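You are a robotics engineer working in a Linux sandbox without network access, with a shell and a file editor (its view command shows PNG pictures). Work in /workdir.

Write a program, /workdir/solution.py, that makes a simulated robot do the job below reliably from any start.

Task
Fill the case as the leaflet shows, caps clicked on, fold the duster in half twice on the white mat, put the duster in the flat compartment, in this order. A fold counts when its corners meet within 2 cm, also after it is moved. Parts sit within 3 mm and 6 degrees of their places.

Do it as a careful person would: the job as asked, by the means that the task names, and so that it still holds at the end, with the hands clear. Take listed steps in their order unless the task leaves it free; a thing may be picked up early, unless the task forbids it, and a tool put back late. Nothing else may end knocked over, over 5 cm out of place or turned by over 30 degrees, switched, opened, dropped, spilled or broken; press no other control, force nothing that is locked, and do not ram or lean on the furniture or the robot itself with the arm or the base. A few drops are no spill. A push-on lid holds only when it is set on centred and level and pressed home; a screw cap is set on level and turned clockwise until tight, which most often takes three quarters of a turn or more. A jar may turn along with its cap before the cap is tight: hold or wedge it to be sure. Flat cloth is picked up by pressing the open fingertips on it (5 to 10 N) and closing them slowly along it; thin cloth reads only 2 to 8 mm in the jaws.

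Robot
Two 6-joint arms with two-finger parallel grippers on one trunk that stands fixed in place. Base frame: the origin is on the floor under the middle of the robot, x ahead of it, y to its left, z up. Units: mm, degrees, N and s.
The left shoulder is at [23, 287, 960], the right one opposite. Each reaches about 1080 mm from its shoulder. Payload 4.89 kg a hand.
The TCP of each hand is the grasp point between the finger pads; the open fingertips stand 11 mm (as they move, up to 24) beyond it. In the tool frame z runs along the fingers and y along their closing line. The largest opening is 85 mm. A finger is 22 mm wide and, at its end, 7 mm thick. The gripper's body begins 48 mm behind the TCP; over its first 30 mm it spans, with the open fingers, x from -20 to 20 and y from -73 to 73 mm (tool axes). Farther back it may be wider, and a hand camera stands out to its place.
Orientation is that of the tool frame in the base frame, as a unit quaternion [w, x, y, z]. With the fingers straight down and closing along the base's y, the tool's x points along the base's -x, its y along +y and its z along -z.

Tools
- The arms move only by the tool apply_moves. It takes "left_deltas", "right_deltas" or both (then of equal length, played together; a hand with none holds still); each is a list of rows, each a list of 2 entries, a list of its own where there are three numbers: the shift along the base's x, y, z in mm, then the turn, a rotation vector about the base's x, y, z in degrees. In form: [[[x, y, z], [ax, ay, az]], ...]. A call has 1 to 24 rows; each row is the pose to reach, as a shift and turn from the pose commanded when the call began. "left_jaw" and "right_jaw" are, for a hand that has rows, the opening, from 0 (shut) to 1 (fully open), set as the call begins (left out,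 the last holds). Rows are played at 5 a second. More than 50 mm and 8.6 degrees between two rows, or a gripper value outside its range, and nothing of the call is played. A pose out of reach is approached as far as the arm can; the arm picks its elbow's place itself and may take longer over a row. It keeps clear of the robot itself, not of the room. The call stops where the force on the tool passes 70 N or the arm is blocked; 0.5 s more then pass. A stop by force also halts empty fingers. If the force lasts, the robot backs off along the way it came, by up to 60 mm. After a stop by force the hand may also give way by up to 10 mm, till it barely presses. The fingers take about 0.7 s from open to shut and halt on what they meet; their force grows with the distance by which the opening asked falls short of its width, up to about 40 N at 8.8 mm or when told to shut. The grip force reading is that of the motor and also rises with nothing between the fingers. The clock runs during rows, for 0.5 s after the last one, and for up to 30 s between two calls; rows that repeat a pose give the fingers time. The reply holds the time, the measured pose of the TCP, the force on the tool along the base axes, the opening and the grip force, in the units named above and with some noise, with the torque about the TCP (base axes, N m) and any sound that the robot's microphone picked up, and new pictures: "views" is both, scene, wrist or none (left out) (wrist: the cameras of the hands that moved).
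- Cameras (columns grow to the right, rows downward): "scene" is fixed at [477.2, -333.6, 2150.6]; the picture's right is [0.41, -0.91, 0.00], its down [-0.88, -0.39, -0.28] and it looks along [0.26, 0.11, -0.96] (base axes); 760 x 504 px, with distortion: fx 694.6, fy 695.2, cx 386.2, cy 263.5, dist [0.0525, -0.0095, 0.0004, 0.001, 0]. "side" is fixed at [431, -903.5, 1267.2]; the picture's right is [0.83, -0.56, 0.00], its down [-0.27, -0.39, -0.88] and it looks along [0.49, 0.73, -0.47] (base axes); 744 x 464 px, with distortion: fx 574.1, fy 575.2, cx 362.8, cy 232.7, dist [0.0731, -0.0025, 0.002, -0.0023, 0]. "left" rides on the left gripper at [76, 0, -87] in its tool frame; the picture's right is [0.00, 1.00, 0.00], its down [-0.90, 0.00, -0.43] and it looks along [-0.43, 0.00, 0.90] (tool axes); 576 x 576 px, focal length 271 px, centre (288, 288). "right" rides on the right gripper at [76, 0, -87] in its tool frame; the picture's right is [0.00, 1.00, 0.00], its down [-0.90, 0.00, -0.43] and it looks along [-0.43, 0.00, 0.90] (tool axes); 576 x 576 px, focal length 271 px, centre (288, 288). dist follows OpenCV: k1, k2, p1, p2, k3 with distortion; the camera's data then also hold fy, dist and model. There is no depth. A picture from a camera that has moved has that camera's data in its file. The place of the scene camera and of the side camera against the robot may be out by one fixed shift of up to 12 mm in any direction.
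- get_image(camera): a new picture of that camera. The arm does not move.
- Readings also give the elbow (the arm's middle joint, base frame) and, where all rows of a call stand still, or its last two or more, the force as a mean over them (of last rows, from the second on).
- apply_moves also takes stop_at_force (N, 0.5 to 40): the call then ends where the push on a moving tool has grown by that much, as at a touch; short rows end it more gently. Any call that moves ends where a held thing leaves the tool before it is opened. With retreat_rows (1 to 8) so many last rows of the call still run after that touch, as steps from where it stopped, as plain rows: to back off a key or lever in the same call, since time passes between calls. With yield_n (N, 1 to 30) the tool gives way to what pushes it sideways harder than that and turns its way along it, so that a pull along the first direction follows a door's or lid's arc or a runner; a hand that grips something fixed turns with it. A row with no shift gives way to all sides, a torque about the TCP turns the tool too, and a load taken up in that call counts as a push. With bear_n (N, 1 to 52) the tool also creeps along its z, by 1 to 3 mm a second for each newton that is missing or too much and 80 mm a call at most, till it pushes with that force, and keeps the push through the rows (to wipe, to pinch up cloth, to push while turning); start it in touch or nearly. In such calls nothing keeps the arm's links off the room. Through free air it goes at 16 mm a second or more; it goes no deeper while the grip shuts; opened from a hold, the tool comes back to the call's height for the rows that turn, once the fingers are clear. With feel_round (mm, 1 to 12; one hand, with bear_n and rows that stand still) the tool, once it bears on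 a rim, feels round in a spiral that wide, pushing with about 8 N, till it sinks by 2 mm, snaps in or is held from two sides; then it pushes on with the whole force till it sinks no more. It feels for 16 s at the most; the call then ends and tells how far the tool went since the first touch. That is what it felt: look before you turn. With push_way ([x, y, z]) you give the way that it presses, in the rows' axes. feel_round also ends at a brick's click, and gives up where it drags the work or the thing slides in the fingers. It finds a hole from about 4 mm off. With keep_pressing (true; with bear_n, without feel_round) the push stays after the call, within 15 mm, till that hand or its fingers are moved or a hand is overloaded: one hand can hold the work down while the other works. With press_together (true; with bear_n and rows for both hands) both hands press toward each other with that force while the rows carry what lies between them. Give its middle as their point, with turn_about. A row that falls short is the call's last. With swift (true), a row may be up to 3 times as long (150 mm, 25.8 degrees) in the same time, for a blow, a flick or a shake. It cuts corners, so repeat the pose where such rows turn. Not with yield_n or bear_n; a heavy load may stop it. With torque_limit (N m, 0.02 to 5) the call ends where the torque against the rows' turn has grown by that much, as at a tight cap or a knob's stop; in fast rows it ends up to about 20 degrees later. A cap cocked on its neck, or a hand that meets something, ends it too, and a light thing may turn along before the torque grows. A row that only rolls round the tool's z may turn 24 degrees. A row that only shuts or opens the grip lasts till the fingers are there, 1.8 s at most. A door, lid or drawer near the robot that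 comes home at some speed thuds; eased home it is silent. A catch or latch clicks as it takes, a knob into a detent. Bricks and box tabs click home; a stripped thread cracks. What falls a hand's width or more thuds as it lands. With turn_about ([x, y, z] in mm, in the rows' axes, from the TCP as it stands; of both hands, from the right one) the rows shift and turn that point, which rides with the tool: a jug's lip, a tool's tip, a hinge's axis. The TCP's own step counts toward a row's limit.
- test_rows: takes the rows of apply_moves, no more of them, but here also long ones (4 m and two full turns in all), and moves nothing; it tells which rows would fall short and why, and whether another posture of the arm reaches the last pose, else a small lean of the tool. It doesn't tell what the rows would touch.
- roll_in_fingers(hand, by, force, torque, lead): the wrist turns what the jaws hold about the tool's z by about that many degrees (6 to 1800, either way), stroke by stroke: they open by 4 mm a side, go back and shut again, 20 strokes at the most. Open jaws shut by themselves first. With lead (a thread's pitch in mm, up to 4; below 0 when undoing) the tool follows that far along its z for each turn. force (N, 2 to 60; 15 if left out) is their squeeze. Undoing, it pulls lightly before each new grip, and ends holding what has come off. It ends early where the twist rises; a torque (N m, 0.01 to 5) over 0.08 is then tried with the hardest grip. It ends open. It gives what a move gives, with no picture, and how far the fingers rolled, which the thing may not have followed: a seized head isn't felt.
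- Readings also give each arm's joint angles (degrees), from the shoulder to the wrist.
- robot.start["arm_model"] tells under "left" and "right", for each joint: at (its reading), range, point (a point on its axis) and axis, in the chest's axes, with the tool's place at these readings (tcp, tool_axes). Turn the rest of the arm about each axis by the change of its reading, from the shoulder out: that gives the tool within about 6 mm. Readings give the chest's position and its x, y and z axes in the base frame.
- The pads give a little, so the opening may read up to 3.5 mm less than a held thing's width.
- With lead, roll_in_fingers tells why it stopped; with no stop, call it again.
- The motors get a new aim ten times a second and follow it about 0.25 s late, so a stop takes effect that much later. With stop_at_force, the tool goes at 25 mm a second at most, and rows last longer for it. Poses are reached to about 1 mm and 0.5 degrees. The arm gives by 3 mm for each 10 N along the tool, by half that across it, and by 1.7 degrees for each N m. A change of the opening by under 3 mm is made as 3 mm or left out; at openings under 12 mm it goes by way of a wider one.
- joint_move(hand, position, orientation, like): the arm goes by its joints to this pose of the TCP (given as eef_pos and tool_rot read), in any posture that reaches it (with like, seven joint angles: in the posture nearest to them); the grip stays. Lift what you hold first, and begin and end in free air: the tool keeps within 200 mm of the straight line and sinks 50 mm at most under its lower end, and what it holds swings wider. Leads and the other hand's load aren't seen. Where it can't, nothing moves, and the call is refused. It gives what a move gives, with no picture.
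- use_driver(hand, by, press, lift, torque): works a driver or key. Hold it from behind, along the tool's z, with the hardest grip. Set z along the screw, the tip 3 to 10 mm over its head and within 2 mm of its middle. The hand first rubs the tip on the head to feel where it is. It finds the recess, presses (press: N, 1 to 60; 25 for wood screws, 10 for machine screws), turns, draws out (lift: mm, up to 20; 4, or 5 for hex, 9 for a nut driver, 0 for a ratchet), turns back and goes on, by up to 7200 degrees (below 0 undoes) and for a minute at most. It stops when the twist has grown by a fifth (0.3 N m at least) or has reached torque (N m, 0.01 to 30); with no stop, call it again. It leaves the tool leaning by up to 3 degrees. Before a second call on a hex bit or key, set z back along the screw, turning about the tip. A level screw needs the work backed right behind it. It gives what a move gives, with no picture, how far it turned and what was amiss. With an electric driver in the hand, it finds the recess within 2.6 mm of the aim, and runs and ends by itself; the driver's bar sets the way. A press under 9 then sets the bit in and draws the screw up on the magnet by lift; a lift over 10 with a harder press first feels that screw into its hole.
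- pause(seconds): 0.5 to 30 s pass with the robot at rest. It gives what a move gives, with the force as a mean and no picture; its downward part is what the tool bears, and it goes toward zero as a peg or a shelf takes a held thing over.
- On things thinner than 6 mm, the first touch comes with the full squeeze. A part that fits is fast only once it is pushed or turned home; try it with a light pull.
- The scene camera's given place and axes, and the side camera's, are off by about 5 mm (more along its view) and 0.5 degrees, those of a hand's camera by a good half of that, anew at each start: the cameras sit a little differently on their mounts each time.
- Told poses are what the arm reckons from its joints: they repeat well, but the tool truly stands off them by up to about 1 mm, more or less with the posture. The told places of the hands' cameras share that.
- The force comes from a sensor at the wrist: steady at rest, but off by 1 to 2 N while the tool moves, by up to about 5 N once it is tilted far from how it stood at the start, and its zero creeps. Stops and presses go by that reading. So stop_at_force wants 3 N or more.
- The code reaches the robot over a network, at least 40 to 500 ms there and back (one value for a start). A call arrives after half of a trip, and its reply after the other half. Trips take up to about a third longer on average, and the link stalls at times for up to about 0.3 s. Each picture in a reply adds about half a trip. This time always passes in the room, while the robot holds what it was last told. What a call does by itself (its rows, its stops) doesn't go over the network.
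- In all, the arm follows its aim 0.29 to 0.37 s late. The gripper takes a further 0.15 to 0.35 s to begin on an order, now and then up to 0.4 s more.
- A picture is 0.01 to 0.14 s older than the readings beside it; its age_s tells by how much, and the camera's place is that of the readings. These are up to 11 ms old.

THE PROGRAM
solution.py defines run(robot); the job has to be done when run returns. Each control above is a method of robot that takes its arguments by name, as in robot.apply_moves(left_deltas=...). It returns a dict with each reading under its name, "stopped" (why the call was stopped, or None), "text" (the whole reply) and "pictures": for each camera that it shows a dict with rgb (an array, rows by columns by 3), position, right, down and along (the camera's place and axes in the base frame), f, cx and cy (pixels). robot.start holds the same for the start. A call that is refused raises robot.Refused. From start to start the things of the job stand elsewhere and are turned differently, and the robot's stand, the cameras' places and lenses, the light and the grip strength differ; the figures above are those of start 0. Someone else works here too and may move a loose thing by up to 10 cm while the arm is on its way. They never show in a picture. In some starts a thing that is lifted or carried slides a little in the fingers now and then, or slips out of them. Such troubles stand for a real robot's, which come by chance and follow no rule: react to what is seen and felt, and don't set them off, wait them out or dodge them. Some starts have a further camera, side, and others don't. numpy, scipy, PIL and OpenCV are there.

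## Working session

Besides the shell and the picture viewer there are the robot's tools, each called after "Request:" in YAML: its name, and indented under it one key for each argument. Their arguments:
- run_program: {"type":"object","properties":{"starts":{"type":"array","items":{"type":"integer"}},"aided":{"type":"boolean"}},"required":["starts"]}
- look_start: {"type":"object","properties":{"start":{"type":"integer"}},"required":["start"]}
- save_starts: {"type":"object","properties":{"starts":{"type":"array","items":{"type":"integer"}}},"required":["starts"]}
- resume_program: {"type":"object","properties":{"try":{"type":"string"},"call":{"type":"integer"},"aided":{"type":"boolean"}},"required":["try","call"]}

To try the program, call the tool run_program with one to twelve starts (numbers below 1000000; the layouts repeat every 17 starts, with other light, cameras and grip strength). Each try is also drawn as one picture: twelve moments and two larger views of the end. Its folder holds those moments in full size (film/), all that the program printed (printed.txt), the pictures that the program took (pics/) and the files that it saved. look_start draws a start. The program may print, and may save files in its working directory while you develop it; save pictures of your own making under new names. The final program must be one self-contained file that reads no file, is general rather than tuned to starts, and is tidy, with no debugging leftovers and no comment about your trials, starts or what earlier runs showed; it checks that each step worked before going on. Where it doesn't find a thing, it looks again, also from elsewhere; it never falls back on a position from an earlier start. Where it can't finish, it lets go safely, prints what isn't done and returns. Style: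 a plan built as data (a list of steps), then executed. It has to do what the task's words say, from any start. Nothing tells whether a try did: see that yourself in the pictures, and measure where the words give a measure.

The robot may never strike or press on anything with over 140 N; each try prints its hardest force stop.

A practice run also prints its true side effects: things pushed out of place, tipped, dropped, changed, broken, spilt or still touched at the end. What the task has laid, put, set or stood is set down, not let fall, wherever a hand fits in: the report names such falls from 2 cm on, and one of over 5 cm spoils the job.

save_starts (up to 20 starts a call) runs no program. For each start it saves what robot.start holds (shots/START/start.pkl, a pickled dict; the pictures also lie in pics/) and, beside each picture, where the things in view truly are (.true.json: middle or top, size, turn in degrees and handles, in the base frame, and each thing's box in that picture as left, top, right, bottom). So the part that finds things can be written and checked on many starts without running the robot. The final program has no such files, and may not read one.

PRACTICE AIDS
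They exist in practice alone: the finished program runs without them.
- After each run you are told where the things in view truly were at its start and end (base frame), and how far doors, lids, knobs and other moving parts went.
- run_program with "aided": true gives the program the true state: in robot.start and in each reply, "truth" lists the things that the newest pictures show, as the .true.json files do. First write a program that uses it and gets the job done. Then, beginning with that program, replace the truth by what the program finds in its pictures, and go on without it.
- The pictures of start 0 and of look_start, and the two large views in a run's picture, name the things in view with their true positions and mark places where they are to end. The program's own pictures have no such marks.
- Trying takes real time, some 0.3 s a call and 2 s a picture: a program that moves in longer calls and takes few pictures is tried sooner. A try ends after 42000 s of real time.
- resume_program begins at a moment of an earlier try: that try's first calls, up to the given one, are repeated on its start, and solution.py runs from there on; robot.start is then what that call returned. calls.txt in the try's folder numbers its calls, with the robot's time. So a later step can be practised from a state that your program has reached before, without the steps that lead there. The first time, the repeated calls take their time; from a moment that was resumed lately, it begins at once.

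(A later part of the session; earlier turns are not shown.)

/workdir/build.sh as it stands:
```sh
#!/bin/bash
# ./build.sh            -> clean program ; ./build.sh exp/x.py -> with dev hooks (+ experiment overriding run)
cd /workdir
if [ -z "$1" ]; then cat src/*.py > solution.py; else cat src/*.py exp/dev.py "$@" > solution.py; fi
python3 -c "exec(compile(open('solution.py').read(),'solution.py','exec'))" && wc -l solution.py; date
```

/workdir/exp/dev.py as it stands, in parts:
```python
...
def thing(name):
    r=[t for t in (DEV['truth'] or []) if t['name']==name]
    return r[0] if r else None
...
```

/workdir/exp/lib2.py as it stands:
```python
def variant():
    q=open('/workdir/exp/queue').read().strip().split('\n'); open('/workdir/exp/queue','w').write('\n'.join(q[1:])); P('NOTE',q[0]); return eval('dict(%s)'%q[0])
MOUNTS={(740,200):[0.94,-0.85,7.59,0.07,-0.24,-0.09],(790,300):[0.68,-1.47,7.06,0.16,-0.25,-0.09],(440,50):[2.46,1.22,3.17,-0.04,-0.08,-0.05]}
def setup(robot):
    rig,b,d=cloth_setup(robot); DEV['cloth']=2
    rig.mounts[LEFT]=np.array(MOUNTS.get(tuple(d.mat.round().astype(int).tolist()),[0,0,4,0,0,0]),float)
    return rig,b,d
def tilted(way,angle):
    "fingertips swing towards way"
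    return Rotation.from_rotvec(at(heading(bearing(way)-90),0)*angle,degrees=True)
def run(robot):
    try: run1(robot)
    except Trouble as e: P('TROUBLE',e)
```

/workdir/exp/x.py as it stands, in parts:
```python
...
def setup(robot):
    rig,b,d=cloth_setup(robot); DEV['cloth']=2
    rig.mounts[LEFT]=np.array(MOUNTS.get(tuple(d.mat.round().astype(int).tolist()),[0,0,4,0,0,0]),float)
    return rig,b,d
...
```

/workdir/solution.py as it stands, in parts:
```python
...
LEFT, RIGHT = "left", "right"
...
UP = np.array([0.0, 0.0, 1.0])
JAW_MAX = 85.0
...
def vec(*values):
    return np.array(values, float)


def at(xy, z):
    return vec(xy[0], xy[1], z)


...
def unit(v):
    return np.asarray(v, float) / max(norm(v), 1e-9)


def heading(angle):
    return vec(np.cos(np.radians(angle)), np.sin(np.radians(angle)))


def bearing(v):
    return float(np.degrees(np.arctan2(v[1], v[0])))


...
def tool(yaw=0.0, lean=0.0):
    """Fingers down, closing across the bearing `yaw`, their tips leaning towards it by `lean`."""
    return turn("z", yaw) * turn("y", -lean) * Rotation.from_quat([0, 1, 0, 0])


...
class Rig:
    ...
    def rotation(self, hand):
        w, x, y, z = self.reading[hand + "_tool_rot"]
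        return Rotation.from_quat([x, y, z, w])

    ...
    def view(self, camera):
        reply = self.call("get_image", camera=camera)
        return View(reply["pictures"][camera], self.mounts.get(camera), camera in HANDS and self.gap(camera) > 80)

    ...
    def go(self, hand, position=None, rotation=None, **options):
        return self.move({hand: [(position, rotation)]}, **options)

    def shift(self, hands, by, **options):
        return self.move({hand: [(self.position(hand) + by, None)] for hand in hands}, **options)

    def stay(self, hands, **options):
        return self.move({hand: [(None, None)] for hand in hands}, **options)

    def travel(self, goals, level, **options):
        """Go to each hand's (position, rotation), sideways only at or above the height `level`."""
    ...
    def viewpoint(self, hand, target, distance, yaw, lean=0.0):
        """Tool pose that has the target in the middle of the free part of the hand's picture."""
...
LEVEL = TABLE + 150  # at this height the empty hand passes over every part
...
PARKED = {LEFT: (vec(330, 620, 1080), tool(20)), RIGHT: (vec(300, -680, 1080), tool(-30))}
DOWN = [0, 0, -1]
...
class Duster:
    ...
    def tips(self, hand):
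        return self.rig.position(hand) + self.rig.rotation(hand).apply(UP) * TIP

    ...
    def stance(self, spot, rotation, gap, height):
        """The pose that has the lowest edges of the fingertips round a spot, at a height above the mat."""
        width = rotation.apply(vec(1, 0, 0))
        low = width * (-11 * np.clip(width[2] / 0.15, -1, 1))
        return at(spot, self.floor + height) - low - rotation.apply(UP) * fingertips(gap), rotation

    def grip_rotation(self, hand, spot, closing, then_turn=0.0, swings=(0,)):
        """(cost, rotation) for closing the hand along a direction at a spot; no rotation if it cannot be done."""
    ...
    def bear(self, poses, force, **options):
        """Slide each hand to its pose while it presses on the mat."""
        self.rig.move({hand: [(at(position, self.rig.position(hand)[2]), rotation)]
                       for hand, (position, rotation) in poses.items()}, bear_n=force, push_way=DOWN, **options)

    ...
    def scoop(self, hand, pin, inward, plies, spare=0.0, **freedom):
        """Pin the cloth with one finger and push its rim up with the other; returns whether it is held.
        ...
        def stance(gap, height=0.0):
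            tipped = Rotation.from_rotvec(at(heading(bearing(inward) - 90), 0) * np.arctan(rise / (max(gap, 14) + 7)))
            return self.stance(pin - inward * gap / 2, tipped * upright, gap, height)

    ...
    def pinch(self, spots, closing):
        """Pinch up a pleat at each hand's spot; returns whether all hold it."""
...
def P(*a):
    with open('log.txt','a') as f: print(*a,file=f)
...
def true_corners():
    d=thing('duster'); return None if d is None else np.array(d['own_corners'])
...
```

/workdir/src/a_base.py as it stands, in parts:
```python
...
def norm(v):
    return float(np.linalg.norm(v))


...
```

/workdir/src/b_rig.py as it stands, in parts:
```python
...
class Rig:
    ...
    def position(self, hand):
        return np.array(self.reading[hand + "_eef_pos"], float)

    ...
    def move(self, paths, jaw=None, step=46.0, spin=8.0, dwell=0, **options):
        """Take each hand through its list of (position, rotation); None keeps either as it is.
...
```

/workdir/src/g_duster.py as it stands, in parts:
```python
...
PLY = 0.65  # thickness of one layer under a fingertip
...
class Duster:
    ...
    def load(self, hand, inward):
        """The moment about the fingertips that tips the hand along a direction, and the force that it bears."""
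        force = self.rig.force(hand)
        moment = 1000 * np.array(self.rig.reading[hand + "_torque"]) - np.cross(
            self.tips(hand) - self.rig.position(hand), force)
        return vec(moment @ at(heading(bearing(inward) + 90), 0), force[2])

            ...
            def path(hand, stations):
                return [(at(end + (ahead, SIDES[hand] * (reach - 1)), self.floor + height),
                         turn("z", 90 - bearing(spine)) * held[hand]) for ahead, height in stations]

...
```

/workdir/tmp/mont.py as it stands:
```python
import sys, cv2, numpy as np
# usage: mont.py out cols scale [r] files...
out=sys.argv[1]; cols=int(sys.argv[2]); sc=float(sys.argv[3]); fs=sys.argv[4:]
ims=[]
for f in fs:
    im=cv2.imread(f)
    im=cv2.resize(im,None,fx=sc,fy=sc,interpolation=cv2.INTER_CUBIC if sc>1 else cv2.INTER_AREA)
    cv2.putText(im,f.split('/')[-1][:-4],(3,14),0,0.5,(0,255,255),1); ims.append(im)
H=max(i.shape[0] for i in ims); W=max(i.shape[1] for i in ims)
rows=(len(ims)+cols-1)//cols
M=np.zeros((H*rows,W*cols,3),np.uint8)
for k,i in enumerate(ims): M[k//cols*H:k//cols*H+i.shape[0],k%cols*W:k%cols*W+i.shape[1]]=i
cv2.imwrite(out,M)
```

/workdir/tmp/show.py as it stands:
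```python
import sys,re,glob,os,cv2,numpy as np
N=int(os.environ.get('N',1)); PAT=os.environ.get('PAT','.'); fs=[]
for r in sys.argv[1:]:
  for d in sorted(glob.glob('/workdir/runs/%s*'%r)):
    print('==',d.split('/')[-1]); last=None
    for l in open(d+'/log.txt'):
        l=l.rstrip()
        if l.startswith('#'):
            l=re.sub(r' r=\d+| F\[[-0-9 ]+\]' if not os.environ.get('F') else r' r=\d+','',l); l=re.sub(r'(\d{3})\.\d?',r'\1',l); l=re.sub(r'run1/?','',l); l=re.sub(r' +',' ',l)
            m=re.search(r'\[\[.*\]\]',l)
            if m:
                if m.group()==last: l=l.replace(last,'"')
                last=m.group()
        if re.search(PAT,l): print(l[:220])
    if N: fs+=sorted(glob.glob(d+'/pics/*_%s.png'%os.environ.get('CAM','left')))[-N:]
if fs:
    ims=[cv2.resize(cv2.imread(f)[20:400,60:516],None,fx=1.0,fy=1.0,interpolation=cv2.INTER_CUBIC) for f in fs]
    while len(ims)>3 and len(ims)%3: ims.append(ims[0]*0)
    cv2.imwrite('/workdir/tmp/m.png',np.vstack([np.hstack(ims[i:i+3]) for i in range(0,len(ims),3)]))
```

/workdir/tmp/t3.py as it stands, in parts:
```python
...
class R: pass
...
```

View /workdir/tmp/m.png

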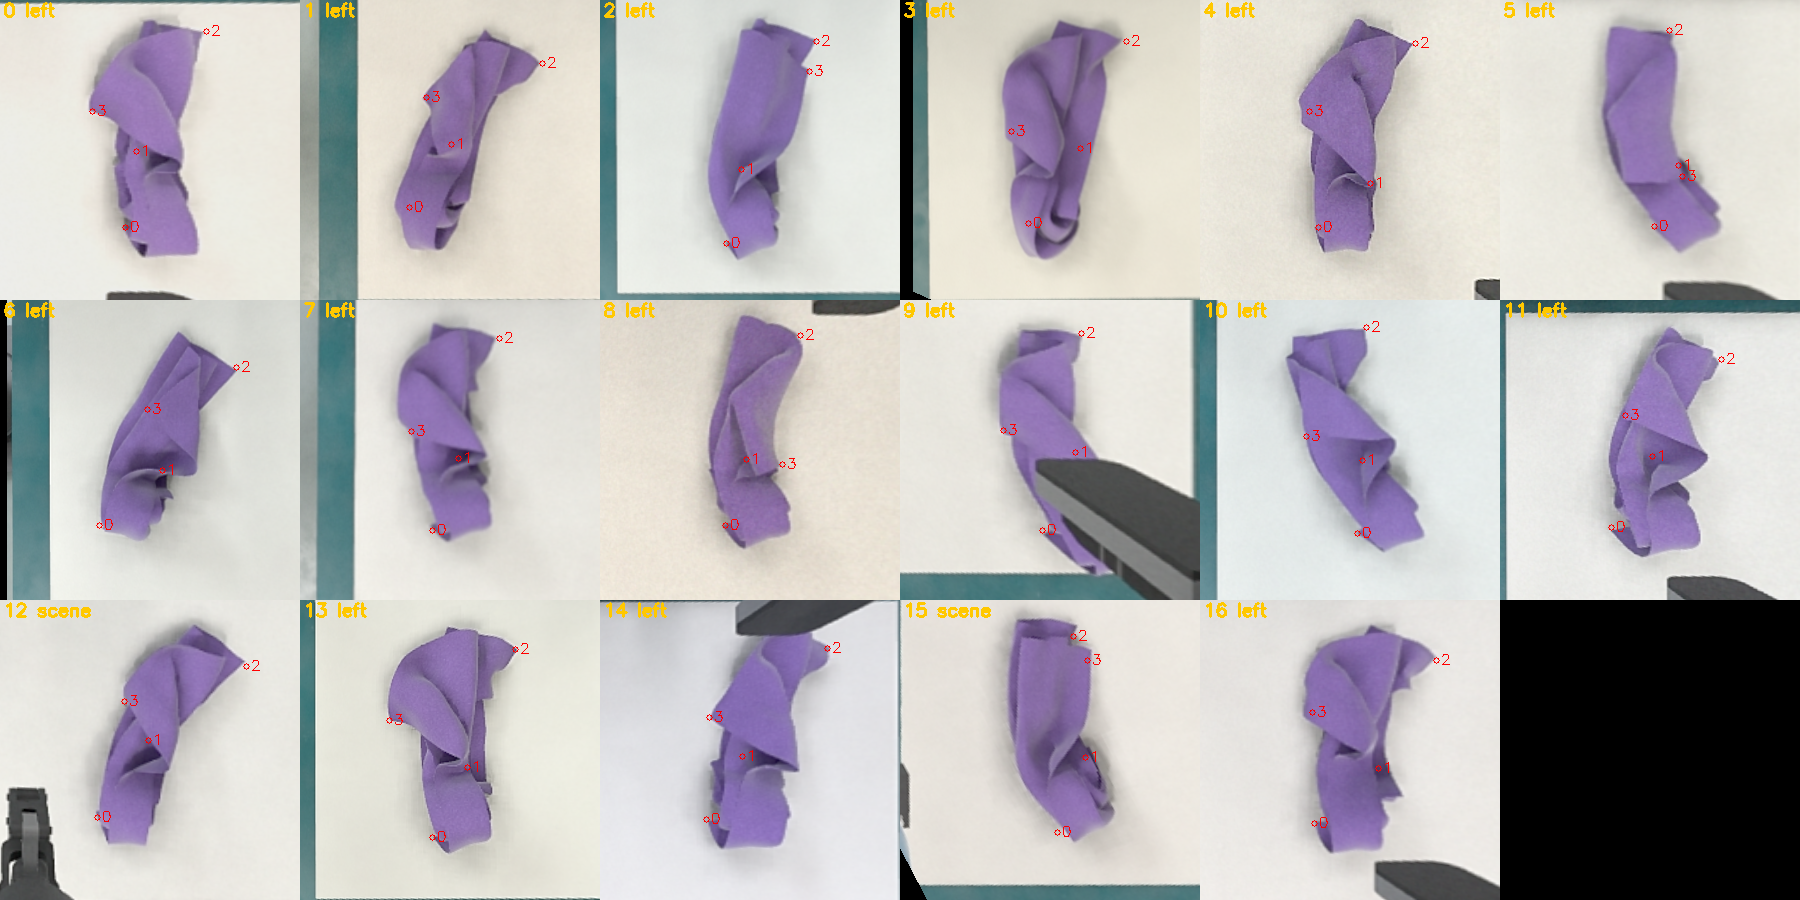

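```bash
cd /workdir
cat > exp/x_ear.py <<'E'
def run(robot):
    try: run1(robot)
    except Trouble as e: P('TROUBLE',e)
def st(d,hand,spot,closing,gap,h):
    r=d.grip_rotation(hand,spot,closing)[1]; return d.stance(spot,r,gap,h)
def pin(d,hand,spot,closing,force=25):
    rig=d.rig
    rig.travel({hand:st(d,hand,spot,closing,0,30)},d.floor+90,jaw=0); rig.go(hand,*st(d,hand,spot,closing,0,3),step=22)
    rig.stay([hand],bear_n=force,push_way=DOWN,dwell=3,keep_pressing=True)
def stroke(d,hand,a,b,closing,force,dwell=1):
    rig=d.rig; r=d.grip_rotation(hand,a,closing)[1]
    rig.travel({hand:d.stance(a,r,0,30)},d.floor+50,jaw=0); rig.go(hand,*d.stance(a,r,0,3),step=22)
    rig.stay([hand],bear_n=force,push_way=DOWN,dwell=dwell)
    if b is not None: d.bear({hand:d.stance(b,r,0,0)},force,step=8)
    rig.shift([hand],UP*35,step=30,dwell=4)
def peek(d,hand,spot,yaw,lean=35):
    d.rig.travel({hand:d.rig.viewpoint(hand,at(spot,d.floor),175,yaw,lean)},d.floor+100,jaw=JAW_MAX,dwell=1); d.rig.view(hand)
def run1(robot):
    rig,b,d=setup(robot)
    c1=vec(645,150); i1=heading(45)
    peek(d,RIGHT,c1+i1*15,45,0)
    pin(d,LEFT,c1+i1*170,heading(-45))
    P('T1'); stroke(d,RIGHT,c1+i1*55,c1-i1*12,heading(135),5)
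    P('T2'); stroke(d,RIGHT,c1+i1*55,c1-i1*12,heading(135),12)
    P('T3'); stroke(d,RIGHT,c1+i1*55,c1+i1*14,heading(135),8); 
    P('T4'); stroke(d,RIGHT,c1+i1*15,None,heading(135),45,15)
    P('T5'); stroke(d,RIGHT,c1+i1*28,None,heading(135),45,15)
    rig.shift([LEFT],UP*60,step=30)
    rig.travel({LEFT:(vec(600,450,950),tool(0))},900)
    peek(d,RIGHT,c1+i1*15,45,0)
    rig.travel({RIGHT:PARKED[RIGHT]},LEVEL)
    C=true_corners(); c=C[3,:2]; i=unit(C[1,:2]-c)
    P('T6 scoop + inward release')
    d.scoop(LEFT,c+i*28,i,1); rig.stay([LEFT],dwell=3); r=rig.rotation(LEFT); p=d.tips(LEFT)[:2]
    rig.shift([LEFT],UP*30,step=20,dwell=3); rig.go(LEFT,*d.stance(p,r,0,2),step=20)
    rig.stay([LEFT],bear_n=5,push_way=DOWN,dwell=1)
    for gap in (12,24,36): d.bear({LEFT:d.stance(p+i*gap/2,r,gap,0)},6,jaw=gap,dwell=1)
    d.bear({LEFT:d.stance(p-i*(36/2),r,36,0)},6,step=8)
    rig.shift([LEFT],UP*40,step=30,dwell=4)
    peek(d,LEFT,c+i*15,0,0)
    C=true_corners(); c=C[0,:2]; i=unit(C[2,:2]-c)
    P('T7 cross pinch')
    spot=c+i*40; d.pinch({LEFT:spot},heading(bearing(i)+90)); rig.stay([LEFT],dwell=3); r=rig.rotation(LEFT)
    rig.shift([LEFT],UP*30,step=20,dwell=3); rig.go(LEFT,*d.stance(spot,r,0,2),step=20)
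    rig.stay([LEFT],bear_n=5,push_way=DOWN,dwell=1)
    for gap in (20,40,52): d.bear({LEFT:d.stance(spot,r,gap,0)},8,jaw=gap,dwell=1)
    rig.shift([LEFT],UP*40,step=30,dwell=4)
    peek(d,LEFT,c+i*15,-20,10)
E
cat exp/lib2.py exp/x_ear.py > exp/x.py && ./build.sh exp/x.py && python3 -c "
import ast;ast.parse(open('solution.py').read())"
```

```text
1623 solution.py
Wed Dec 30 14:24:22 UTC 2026
```

Request:
resume_program:
  try: "031_start14"
  call: 57
  aided: true

```text
start 14: the program ran to its end; ended at 225 s after 67 calls; force stops 0; side effects: none; picture: runs/044_start14/film.png
truly, at the start (base frame, mm): eyepiece case middle [770.0, 2.0, 752.0], turned -93.0 degrees; red eyepiece middle [702.0, -339.0, 771.0], turned -43.0 degrees; yellow eyepiece middle [911.0, -274.0, 771.0], turned -66.0 degrees; blue eyepiece middle [729.0, -210.0, 771.0], turned -66.0 degrees; brass extender tube middle [780.0, -281.0, 779.0], turned 109.0 degrees; lens fluid bottle middle [990.0, -78.0, 780.0], turned -49.0 degrees; orange dust blower middle [802.0, -199.0, 791.0], turned -25.0 degrees; white eye cap middle [983.0, -252.0, 747.0], turned 128.0 degrees; white eye cap middle [987.0, -165.0, 747.0], turned 166.0 degrees; white eye cap middle [631.0, -324.0, 747.0], turned -80.0 degrees; green tube cap middle [883.0, -197.0, 747.0], turned -11.0 degrees; teal bottle cap middle [777.0, -427.0, 747.0], turned 159.0 degrees; duster middle [806.0, 282.0, 758.0], its own corners [[766.0, 352.0, 743.0], [803.0, 287.0, 743.0], [890.0, 177.0, 743.0], [769.0, 248.0, 743.0]], 21% lying open; white mat top [790.0, 300.0, 742.0], turned -90.0 degrees; flat compartment top [704.0, 6.0, 745.0], turned -93.0 degrees
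truly, at the end (base frame, mm): eyepiece case middle [770.0, 2.0, 752.0], turned -93.0 degrees; red eyepiece middle [702.0, -339.0, 771.0], turned -43.0 degrees; yellow eyepiece middle [911.0, -274.0, 771.0], turned -66.0 degrees; blue eyepiece middle [729.0, -210.0, 771.0], turned -66.0 degrees; brass extender tube middle [780.0, -281.0, 779.0], turned 109.0 degrees; lens fluid bottle middle [990.0, -78.0, 780.0], turned -49.0 degrees; orange dust blower middle [802.0, -199.0, 791.0], turned -25.0 degrees; white eye cap middle [983.0, -252.0, 747.0], turned 128.0 degrees; white eye cap middle [987.0, -165.0, 747.0], turned 166.0 degrees; white eye cap middle [631.0, -324.0, 747.0], turned -80.0 degrees; green tube cap middle [883.0, -197.0, 747.0], turned -11.0 degrees; teal bottle cap middle [777.0, -427.0, 747.0], turned 159.0 degrees; duster middle [685.0, 194.0, 748.0], its own corners [[830.0, 117.0, 755.0], [620.0, 124.0, 750.0], [583.0, 332.0, 741.0], [790.0, 282.0, 743.0]], 62% lying open; white mat top [790.0, 300.0, 742.0], turned -90.0 degrees; flat compartment top [704.0, 6.0, 745.0], turned -93.0 degrees; eyepiece leaflet middle [1138.0, 11.0, 873.0], turned -92.0 degrees
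```

```bash
cd /workdir; F=1 N=4 CAM=right PAT='^T|stroke|scoop \(|pinch \(|run1|shift|bear' python3 tmp/show.py 044 | cut -c1-170 | head -70; ls runs/044*/pics | tail; python3 tmp/mont.py tmp/m.png 4 0.8 $(ls runs/044*/pics/*.png | tail -4)
```

```text
== 044_start14
T1
#6 t=121 stroke r[683 188 796] F[0 0 0] g0.0/30 " 0.97 z755
#7 t=122 stroke r[684 188 768] F[ 0 -1 1] g0.0/30 [[918,150,744],[660,160,755],[644,418,744],[906,414,743]] 0.97 z755
#8 t=123 stroke r[684 189 766] F[-1 -1 4] g0.0/30 " 0.97 z755
#9 t=126 stroke/bear r[638 143 767] F[3 2 5] g0.0/30 [[874,106,742],[621,123,752],[602,377,741],[868,376,743]] 0.98 z753
#10 t=128 stroke r[636 141 799] F[0 0 0] g0.0/30 [[875,106,742],[621,124,752],[602,377,741],[868,376,743]] 0.98 z752
T2
#11 t=129 stroke r[684 189 796] F[ 0 -1 0] g0.0/30 " 0.98 z752
#12 t=130 stroke r[684 188 768] F[0 0 0] g0.0/29 " 0.98 z752
#13 t=131 stroke r[684 189 767] F[-4 -4 15] g0.0/29 " 0.98 z752
#14 t=134 stroke/bear r[639 144 766] F[ 5 6 13] g0.0/30 [[839,98,745],[621,124,751],[581,342,741],[827,329,743]] 0.78 z765
#15 t=136 stroke r[636 141 793] F[ 0 -1 0] g0.0/30 [[837,98,746],[620,124,750],[577,337,740],[825,325,743]] 0.76 z770
T3
#16 t=137 stroke r[683 188 796] F[ 0 -1 0] g0.0/30 " 0.76 z770
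#17 t=138 stroke r[683 188 769] F[0 0 0] g0.0/30 " 0.76 z770
#18 t=139 stroke r[684 188 767] F[-2 -2 8] g0.0/30 " 0.76 z770
#19 t=141 stroke/bear r[657 161 767 ] F[4 4 8] g0.0/30 [[832,106,745],[620,124,749],[582,334,741],[807,294,743]] 0.65 z774
#20 t=143 stroke r[655 159 797] F[ 0 -1 0] g0.0/30 [[830,105,746],[619,124,748],[583,332,741],[805,292,743]] 0.64 z782
T4
#21 t=144 stroke r[655 161 796] F[0 0 0] g0.0/30 [[830,105,746],[619,124,748],[583,332,741],[805,291,743]] 0.64 z781
#22 t=145 stroke r[655 161 769] F[0 0 0] g0.0/30 [[830,105,745],[619,124,749],[583,332,741],[804,291,743]] 0.64 z769
#23 t=149 stroke r[655 161 766] F[-11 -10 44] g0.0/30 [[830,105,745],[620,124,749],[583,332,741],[804,291,743]] 0.64 z769
#24 t=151 stroke r[655 161 778] F[0 0 0] g0.0/30 [[830,105,745],[619,124,748],[583,332,741],[804,291,743]] 0.64 z769
T5
#25 t=152 stroke r[665 169 796] F[0 0 0] g0.0/30 " 0.64 z769
#26 t=153 stroke r[664 169 768] F[0 0 1] g0.0/30 " 0.64 z769
#27 t=157 stroke r[664 169 766] F[-12 -10 44] g0.0/30 " 0.64 z769
#28 t=159 stroke r[664 169 778] F[ 0 -1 0] g0.0/30 " 0.64 z769
T6 scoop + inward release
#36 t=177 scoop/bear l[800 286 764] F[-3 1 14] g44.8/3 " 0.64 z769
#37 t=178 scoop/bear l[800 287 764] F[ 0 -1 10] g44.5/2 " 0.64 z769
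#38 t=180 scoop/bear l[799 286 765] F[ 4 3 11] g37.5/4 [[830,105,745],[619,124,748],[583,332,741],[804,292,743]] 0.64 z769
#39 t=182 scoop/bear l[795 283 766] F[ 7 5 12] g28.8/4 [[830,105,745],[619,124,748],[583,332,741],[804,291,743]] 0.64 z769
#40 t=183 scoop/bear l[792 281 766] F[ 7 8 11] g21.2/4 [[830,105,745],[619,124,748],[583,332,741],[799,287,742]] 0.63 z769
#41 t=184 scoop/bear l[787 276 766] F[ 3 7 12] g12.0/3 [[830,105,745],[619,124,748],[583,332,741],[790,279,742]] 0.63 z769
#42 t=186 scoop/bear l[783 272 766] F[ 2 4 11] g1.5/37 [[830,105,745],[619,124,748],[583,332,741],[783,272,742]] 0.62 z769
  >> scoop (True, 'left', 1.5, 'yaw -48 in -138', 'lean 4')
#47 t=194 bear l[778 268 766] F[1 1 3] g12.0/0 [[830,105,745],[619,124,748],[583,332,741],[781,271,742]] 0.61 z769
#48 t=195 bear l[774 263 766] F[0 1 5] g24.0/0 " 0.61 z769
#49 t=196 bear l[769 260 765] F[-1 1 5] g36.5/1 [[830,105,745],[619,124,748],[583,332,741],[775,269,743]] 0.59 z769
#50 t=198 bear l[795 283 764] F[-2 -1 5] g36.8/0 [[830,105,745],[619,124,748],[583,332,741],[787,281,743]] 0.62 z769
T7 cross pinch
#56 t=208 pinch/bear l[795 137 764] F[-1 2 7] g44.8/1 " 0.62 z770
#57 t=210 pinch/bear l[796 134 767] F[-1 -2 13] g2.5/14 [[832,113,760],[620,124,750],[583,332,741],[790,282,743]] 0.61 z769
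  >> pinch (True, [2.5, 84.8])
#62 t=218 bear l[795 136 767] F[0 0 2] g20.0/0 [[829,112,759],[620,124,750],[583,332,741],[790,282,743]] 0.62 z769
#63 t=219 bear l[796 137 765] F[-1 0 5] g40.0/0 [[825,116,763],[620,124,750],[583,332,741],[790,282,743]] 0.62 z769
#64 t=220 bear l[795 137 763] F[-1 0 5] g52.5/1 [[828,116,760],[620,124,750],[583,332,741],[790,282,743]] 0.62 z769
074_left.json
074_left.png
077_right.json
077_right.png
113_right.json
113_right.png
138_left.json
138_left.png
154_left.json
154_left.png
```

View /workdir/tmp/m.png

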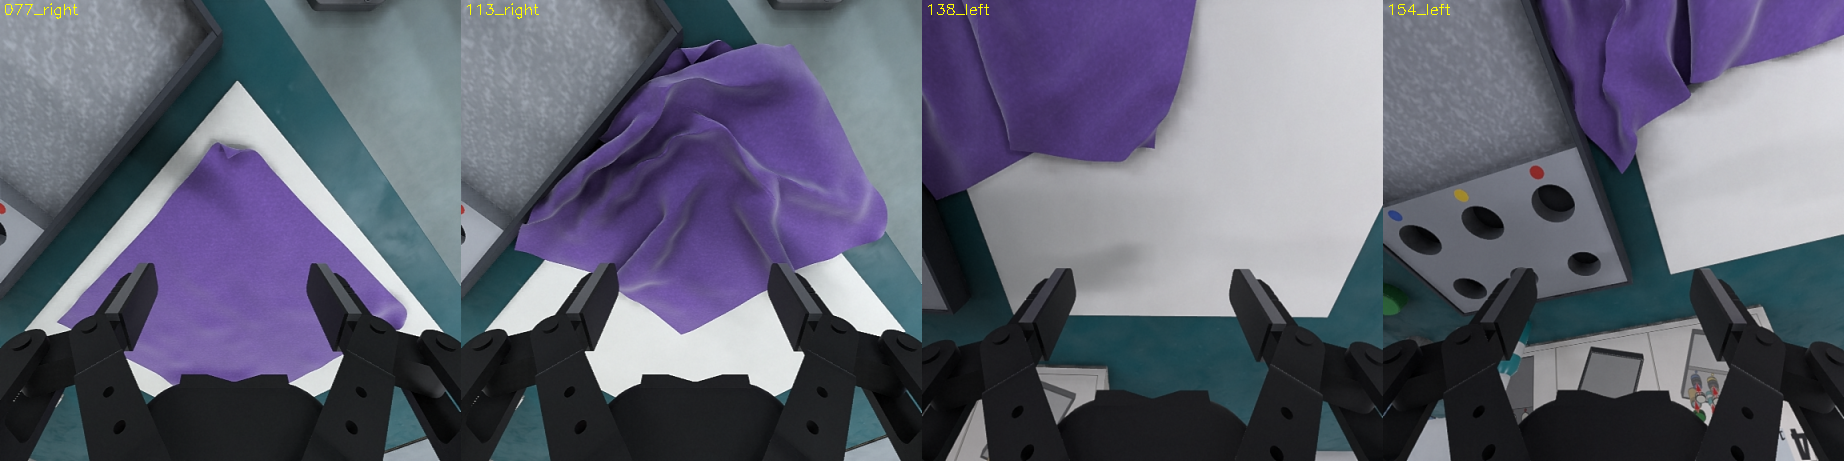

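```bash
cd /workdir && head -12 runs/044_start14/log.txt | cut -c1-330; grep -n "^#2[89] \|^#5[12] \|^#6[5-7] " runs/044_start14/log.txt | cut -c1-250; sed -n 58,66p runs/044_start14/calls.txt | cut -c1-200
```

```text
#1 t=115 r=670 run1/peek  r[695.8 201.8 829.6] F[0 0 0] g85.2/0 [[918,150,744],[659,160,755],[644,418,744],[906,414,743]] 0.97 z755 
#2 t=115 r=671 run1/peek get_image [[918,150,744],[659,160,755],[644,418,744],[906,414,743]] 0.97 z755 
#3 t=117 r=676 run1/pin  l[797.8 286.1 946.8] F[0 1 1] g0.0/22 [[918,150,744],[659,160,755],[644,418,744],[906,414,743]] 0.97 z755 left hand out of reach, approached as far as the arm can: row 3 (row 3: the arm would meet the other arm; short by 9.0 mm and 2.0 degrees)
#4 t=118 r=678 run1/pin  l[797.9 286.1 946.7] F[0 1 1] g0.0/21 [[918,150,744],[659,160,755],[644,418,744],[906,414,743]] 0.97 z755 left hand out of reach, approached as far as the arm can: row 1 (row 1: the arm would meet the other arm; short by 20.0 mm and 3.0 degrees)
#5 t=119 r=681 run1/pin  l[798.  286.1 923. ] F[0 0 1] g0.0/21 [[918,150,744],[659,160,755],[644,418,744],[906,414,743]] 0.97 z755 
T1
#6 t=121 r=684 run1/stroke  r[683.7 188.7 796.7] F[0 0 0] g0.0/30 [[918,150,744],[659,160,755],[644,418,744],[906,414,743]] 0.97 z755 
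#7 t=122 r=689 run1/stroke  r[684.4 188.9 768.5] F[ 0 -1  1] g0.0/30 [[918,150,744],[660,160,755],[644,418,744],[906,414,743]] 0.97 z755 
#8 t=123 r=696 run1/stroke  r[684.2 189.2 766.9] F[-1 -1  4] g0.0/30 [[918,150,744],[660,160,755],[644,418,744],[906,414,743]] 0.97 z755 
#9 t=126 r=712 stroke/bear  r[638.  143.  767.2] F[3 2 5] g0.0/30 [[874,106,742],[621,123,752],[602,377,741],[868,376,743]] 0.98 z753 
#10 t=128 r=720 run1/stroke  r[636.4 141.2 799.3] F[0 0 0] g0.0/30 [[875,106,742],[621,124,752],[602,377,741],[868,376,743]] 0.98 z752 
T2
33:#28 t=159 r=932 run1/stroke  r[664.5 169.4 778.2] F[ 0 -1  0] g0.0/30 [[830,105,745],[619,124,748],[583,332,741],[804,291,743]] 0.64 z769 
34:#29 t=160 r=937 run1  l[797.5 285.9 968.5] F[0 1 0] g0.0/22 [[830,105,745],[619,124,748],[583,332,741],[804,291,743]] 0.64 z769 
61:#51 t=200 r=1138 run1  l[796.1 284.  802.4] F[0 0 1] g36.0/0 [[830,105,745],[619,124,748],[583,332,741],[790,282,743]] 0.63 z769 
62:#52 t=203 r=1144 run1/peek  l[850.7 280.7 829.5] F[0 0 1] g85.2/0 [[830,105,745],[619,124,748],[583,332,741],[790,282,743]] 0.63 z769 
77:#65 t=222 r=1268 run1  l[795.  137.1 801.7] F[0 0 0] g52.0/0 [[830,117,755],[620,124,750],[583,332,741],[790,282,743]] 0.62 z769 
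78:#66 t=224 r=1271 run1/peek  l[858.  100.8 837.5] F[0 0 0] g85.2/0 [[830,117,755],[620,124,750],[583,332,741],[790,282,743]] 0.62 z769 
79:#67 t=224 r=1273 run1/peek get_image [[830,117,755],[620,124,750],[583,332,741],[790,282,743]] 0.62 z769 
58 114.8 s apply_moves
59 114.9 s get_image
60 116.9 s apply_moves
61 117.9 s apply_moves
62 119.4 s apply_moves
63 121.0 s apply_moves
64 122.1 s apply_moves
65 123.2 s apply_moves
66 125.8 s apply_moves
```

```bash
cd /workdir
python3 - <<'E'
import re,glob,numpy as np
for d in sorted(glob.glob('runs/03[01]_*')):
    prev=None
    for l in open(d+'/log.txt'):
        if '>> scoop' in l: sc=l.split('scoop')[1].strip()
        if 'trail/carry' in l:
            m=re.search(r'l\[(.*?)\]',l); p=np.array(m[1].split(),float); C=np.array(eval(re.search(r'\[\[.*\]\]',l).group()))
            p[2]-=24; R=C-p; a=np.radians(45); R=np.c_[R[:,0]*np.cos(a)+R[:,1]*np.sin(a),-R[:,0]*np.sin(a)+R[:,1]*np.cos(a),R[:,2]]
            i=np.linalg.norm(R,axis=1).argmin(); R=np.roll(R,-i,0).round().astype(int)
            if p[2]>1000: print(d[5:],sc[:24],'held',i,str(R.tolist()).replace(' ',''),end='')
            else: print('  ->',str(R[1:].tolist()).replace(' ',''),l.split(']]')[1].split()[0])
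E
python3 tmp/mont.py tmp/m.png 6 0.5 $(grep -A3 "trail/carry" -h runs/03[01]_*/log.txt >/dev/null; for d in runs/03[01]_*; do grep -A2 "trail/carry" $d/log.txt >/dev/null; awk '/trail\/carry/{f=1} /^OUTLINE/{if(f){print "'$d'/"$2".png"; f=0}}' $d/log.txt; done)
```

```text
030_start14 (True, 'left', 1.2, 'yaw held 2 [[0,-5,-1],[0,-2,-261],[68,15,-362],[-77,-15,-235]]  -> [[-260,-32,-3],[-316,7,-11],[-246,-63,-13]] 0.38
030_start14 (True, 'left', 1.5, 'yaw held 3 [[22,19,-4],[-63,-10,-204],[34,-4,-336],[-5,-66,-249]]  -> [[-200,43,-3],[-324,1,-14],[-245,-66,15]] 0.53
030_start14 (True, 'left', 1.5, 'yaw held 1 [[-1,0,0],[-59,0,-215],[55,-1,-358],[-95,14,-214]]  -> [[-165,-155,-1],[-317,11,-13],[-210,-15,-13]] 0.68
030_start14 (True, 'left', 2.0, 'yaw held 1 [[0,-15,11],[27,-62,-238],[61,35,-345],[-17,-32,-207]]  -> [[-227,-103,-11],[-325,47,-14],[-205,-6,-9]] 0.63
030_start14 (True, 'left', 2.0, 'yaw held 2 [[-10,22,-9],[-27,54,-204],[31,36,-326],[-6,-69,-238]]  -> [[-208,11,-15],[-307,14,-14],[-227,-77,-4]] 0.38
030_start2 (True, 'left', 1.6, 'yaw held 2 [[0,1,0],[-13,20,-260],[2,43,-366],[-60,-45,-233]]  -> [[-257,38,3],[-349,63,-15],[-240,-65,-9]] 0.41
030_start2 (True, 'left', 1.9, 'yaw held 0 [[0,0,0],[90,-5,-246],[-71,67,-350],[84,4,-222]]  -> [[-210,-30,-12],[-361,12,2],[-203,-27,-12]] 0.32
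030_start2 (True, 'left', 1.6, 'yaw held 0 [[0,-10,6],[50,-43,-249],[30,-57,-357],[77,8,-232]]  -> [[-239,-39,-13],[-358,-21,-10],[-217,-9,-13]] 0.41
030_start2 (True, 'left', 2.4, 'yaw held 0 [[0,-3,8],[45,-31,-243],[13,-49,-357],[75,3,-228]]  -> [[-247,-35,-14],[-357,-25,-13],[-205,9,-13]] 0.42
030_start2 (True, 'left', 1.6, 'yaw held 0 [[0,-2,11],[66,-27,-246],[59,-41,-354],[72,27,-232]]  -> [[-242,-33,-13],[-337,-23,-9],[-219,26,-13]] 0.39
030_start3 (True, 'left', 2.4, 'yaw held 0 [[7,-5,-29],[-36,-44,-248],[-12,23,-326],[53,11,-176]]  -> [[-249,-55,-13],[-314,-49,-10],[-165,26,-13]] 0.42
030_start3 (True, 'left', 2.4, 'yaw held 2 [[0,-9,10],[-10,-55,-254],[-20,25,-364],[-12,67,-235]]  -> [[-232,-17,-13],[-359,39,-15],[-215,17,-13]] 0.42
030_start3 (True, 'left', 1.6, 'yaw held 0 [[0,-2,2],[-24,-15,-208],[-9,-5,-350],[7,10,-222]]  -> [[-180,-83,10],[-339,-69,-13],[-187,37,-13]] 0.47
030_start3 (True, 'left', 4.0, 'yaw held 2 [[-9,-28,-1],[-35,-88,-240],[27,1,-347],[-34,40,-228]]  -> [[-231,-60,-13],[-327,-29,-13],[-200,22,-8]] 0.38
030_start3 (True, 'left', 1.6, 'yaw held 0 [[0,-2,0],[-42,21,-224],[48,-30,-350],[52,16,-231]]  -> [[-233,-83,-13],[-348,-38,-13],[-205,34,-13]] 0.50
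031_start14 (True, 'left', 1.5, 'yaw held 2 [[0,0,0],[4,8,-259],[54,2,-365],[-64,5,-228]]  -> [[-258,22,-4],[-327,0,-13],[-233,-81,-9]] 0.40
031_start2 (True, 'left', 1.6, 'yaw held 2 [[1,1,-1],[-1,17,-268],[67,-19,-372],[-45,8,-241]]  -> [[-234,-111,-13],[-295,2,-13],[-217,-109,-13]] 0.43
031_start2 (True, 'left', 6.8, 'yaw held 0 [[0,-5,21],[-70,15,-217],[78,-11,-350],[-77,10,-215]]  -> [[-191,19,20],[-310,-17,-12],[-227,39,-12]] 0.46
  -> [[42,92,-135],[291,174,-126],[35,218,-135]] 0.65
031_start2 (True, 'left', 1.9, 'yaw held 0 [[0,1,0],[79,39,-216],[-4,12,-362],[-23,-11,-254]]  -> [[-194,42,-12],[-338,-15,-5],[-182,-32,-4]] 0.35
031_start2 (True, 'left', 1.9, 'yaw held 0 [[0,-1,16],[7,62,-212],[40,-8,-353],[45,-27,-238]]  -> [[-217,54,6],[-339,12,-5],[-219,-1,-11]] 0.30
031_start9 (True, 'left', 3.3, 'yaw held 0 [[-1,26,-25],[46,-36,-216],[-13,1,-319],[-17,0,-212]]  -> [[-162,-26,-13],[-295,83,-12],[-210,-26,15]] 0.38
031_start9 (True, 'left', 2.2, 'yaw held 2 [[0,2,-1],[65,-39,-223],[5,-28,-352],[-39,13,-258]]  -> [[-205,-83,-13],[-349,-36,-7],[-216,19,-13]] 0.37
```

View /workdir/tmp/m.png

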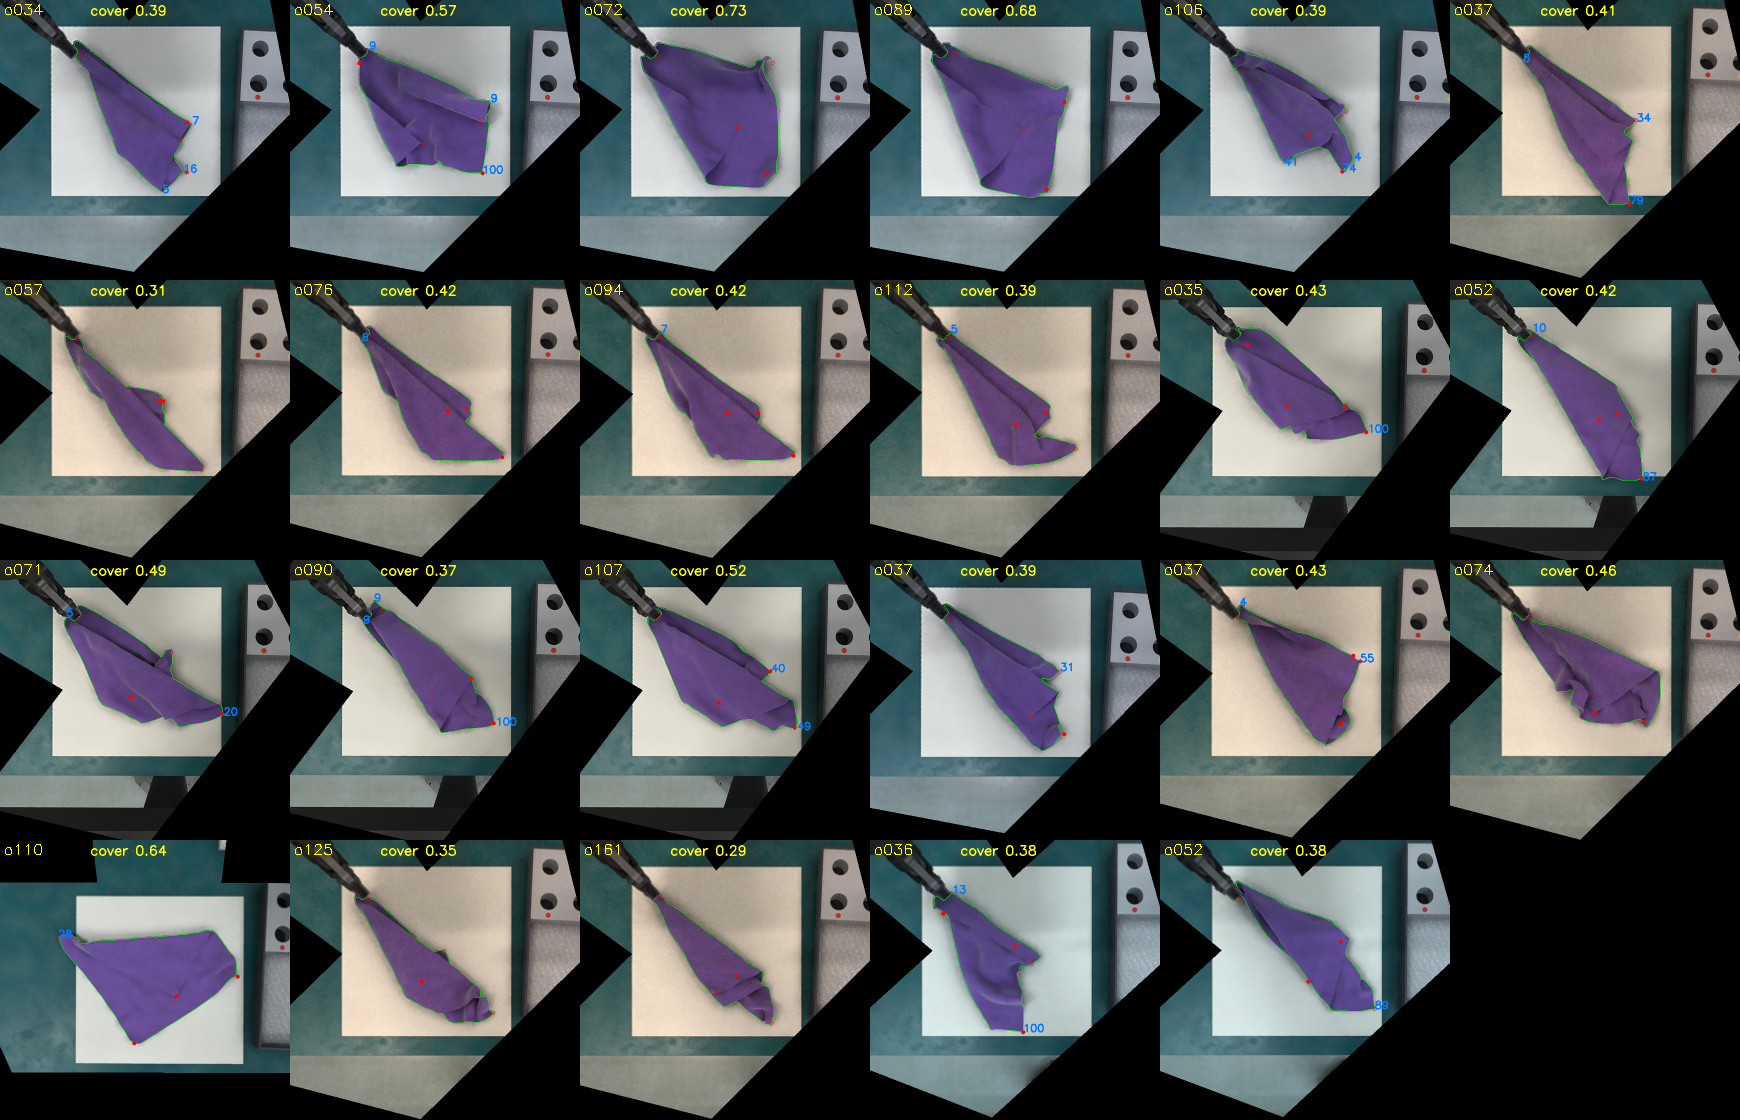

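```bash
cd /workdir && cat > exp/x_page.py <<'E'
def run(robot):
    try: run1(robot)
    except Trouble as e: P('TROUBLE',e)
def page(d,hand,tip,inward,G=54,c=10,path=((6,10),(16,24),(30,38),(48,48)),then=((62,46),(66,30)),step=46,plies=1):
    rig=d.rig; rise=plies*PLY; pin=tip+inward*(G-8)
    _,upright=d.grip_rotation(hand,pin-inward*G/2,inward)
    def stance(gap,height=0.0):
        tipped=Rotation.from_rotvec(at(heading(bearing(inward)-90),0)*np.arctan(rise/(max(gap,14)+7)))
        return d.stance(pin-inward*gap/2,tipped*upright,gap,height)
    rig.travel({hand:stance(G,30)},d.floor+75,jaw=G); rig.go(hand,*stance(G,rise+4),step=22,dwell=2)
    idle=d.load(hand,inward)
    for _ in range(3):
        d.bear({hand:stance(G)},8,dwell=2)
        moment,force=d.load(hand,inward)-idle; outer=np.clip(moment/max(force,1)/(G/2+3.5),-1,1)
        if abs(outer)<0.5: break
        rise=max(rise-0.9*outer,0)
    gap=G-8-c
    d.bear({hand:stance(gap)},8,jaw=gap,dwell=2)
    p0=rig.position(hand); leg=lambda pts:[(p0+at(inward*s,z),None) for s,z in pts]
    rig.move({hand:leg(path)},step=step)
    C=true_corners(); i=np.linalg.norm(C[:,:2]-tip,axis=1).argmin(); rel=lambda:(round(float((true_corners()[i,:2]-tip)@inward)),int(true_corners()[i,2]-742),'top',thing('duster')['top_z']-742)
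    P('RES up',rel(),'pad',c+path[-1][0],path[-1][1])
    if thing('duster')['top_z']>742+25:
        rig.view(hand)
        for pt in then: rig.move({hand:leg([pt])},step=10); P('RES   then',rel(),'pad',c+pt[0],pt[1])
        rig.view(hand)
        rig.move({hand:leg([(then[-1][0]-20,then[-1][1]),(-20,25)])},step=10,dwell=2); P('RES   back',rel())
    rig.shift([hand],UP*20)
def run1(robot):
    rig,b,d=setup(robot)
    rig.shift([LEFT],UP*2)
    for k,kw in ((3,{}),(3,dict(c=4,G=44,path=((2,8),(8,22),(20,36),(40,48)))),(0,{}),(3,dict(c=18,G=64,path=((2,10),(8,24),(22,38),(40,48)))),
                 (3,dict(c=8,G=40,path=((40,45),))),('e',dict(c=10,G=60))):
        C=true_corners()
        if k=='e': tip=(C[2,:2]+C[3,:2])/2+(0,4); i=heading(-90)
        else: tip=C[k,:2]; i=unit(C[(k+2)%4,:2]-tip)
        P('RES ---',k,kw); page(d,LEFT,tip,i,**kw)
E
cat exp/lib2.py exp/x_page.py > exp/x.py && ./build.sh exp/x.py
```

```text
1612 solution.py
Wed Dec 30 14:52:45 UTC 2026
```

Request:
resume_program:
  try: "031_start14"
  call: 57
  aided: true

```text
start 14: the program ran to its end; ended at 178 s after 48 calls; force stops 0; side effects: none; picture: runs/045_start14/film.png
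truly, at the start (base frame, mm): eyepiece case middle [770.0, 2.0, 752.0], turned -93.0 degrees; red eyepiece middle [702.0, -339.0, 771.0], turned -43.0 degrees; yellow eyepiece middle [911.0, -274.0, 771.0], turned -66.0 degrees; blue eyepiece middle [729.0, -210.0, 771.0], turned -66.0 degrees; brass extender tube middle [780.0, -281.0, 779.0], turned 109.0 degrees; lens fluid bottle middle [990.0, -78.0, 780.0], turned -49.0 degrees; orange dust blower middle [802.0, -199.0, 791.0], turned -25.0 degrees; white eye cap middle [983.0, -252.0, 747.0], turned 128.0 degrees; white eye cap middle [987.0, -165.0, 747.0], turned 166.0 degrees; white eye cap middle [631.0, -324.0, 747.0], turned -80.0 degrees; green tube cap middle [883.0, -197.0, 747.0], turned -11.0 degrees; teal bottle cap middle [777.0, -427.0, 747.0], turned 159.0 degrees; duster middle [806.0, 282.0, 758.0], its own corners [[766.0, 352.0, 743.0], [803.0, 287.0, 743.0], [890.0, 177.0, 743.0], [769.0, 248.0, 743.0]], 21% lying open; white mat top [790.0, 300.0, 742.0], turned -90.0 degrees; flat compartment top [704.0, 6.0, 745.0], turned -93.0 degrees
truly, at the end (base frame, mm): eyepiece case middle [770.0, 2.0, 752.0], turned -93.0 degrees; red eyepiece middle [702.0, -339.0, 771.0], turned -43.0 degrees; yellow eyepiece middle [911.0, -274.0, 771.0], turned -66.0 degrees; blue eyepiece middle [729.0, -210.0, 771.0], turned -66.0 degrees; brass extender tube middle [780.0, -281.0, 779.0], turned 109.0 degrees; lens fluid bottle middle [990.0, -78.0, 780.0], turned -49.0 degrees; orange dust blower middle [802.0, -199.0, 791.0], turned -25.0 degrees; white eye cap middle [983.0, -252.0, 747.0], turned 128.0 degrees; white eye cap middle [987.0, -165.0, 747.0], turned 166.0 degrees; white eye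 cap middle [631.0, -324.0, 747.0], turned -80.0 degrees; green tube cap middle [883.0, -197.0, 747.0], turned -11.0 degrees; teal bottle cap middle [777.0, -427.0, 747.0], turned 159.0 degrees; duster middle [775.0, 284.0, 744.0], its own corners [[909.0, 157.0, 752.0], [659.0, 160.0, 755.0], [642.0, 420.0, 743.0], [894.0, 415.0, 743.0]], 95% lying open; white mat top [790.0, 300.0, 742.0], turned -90.0 degrees; flat compartment top [704.0, 6.0, 745.0], turned -93.0 degrees
```

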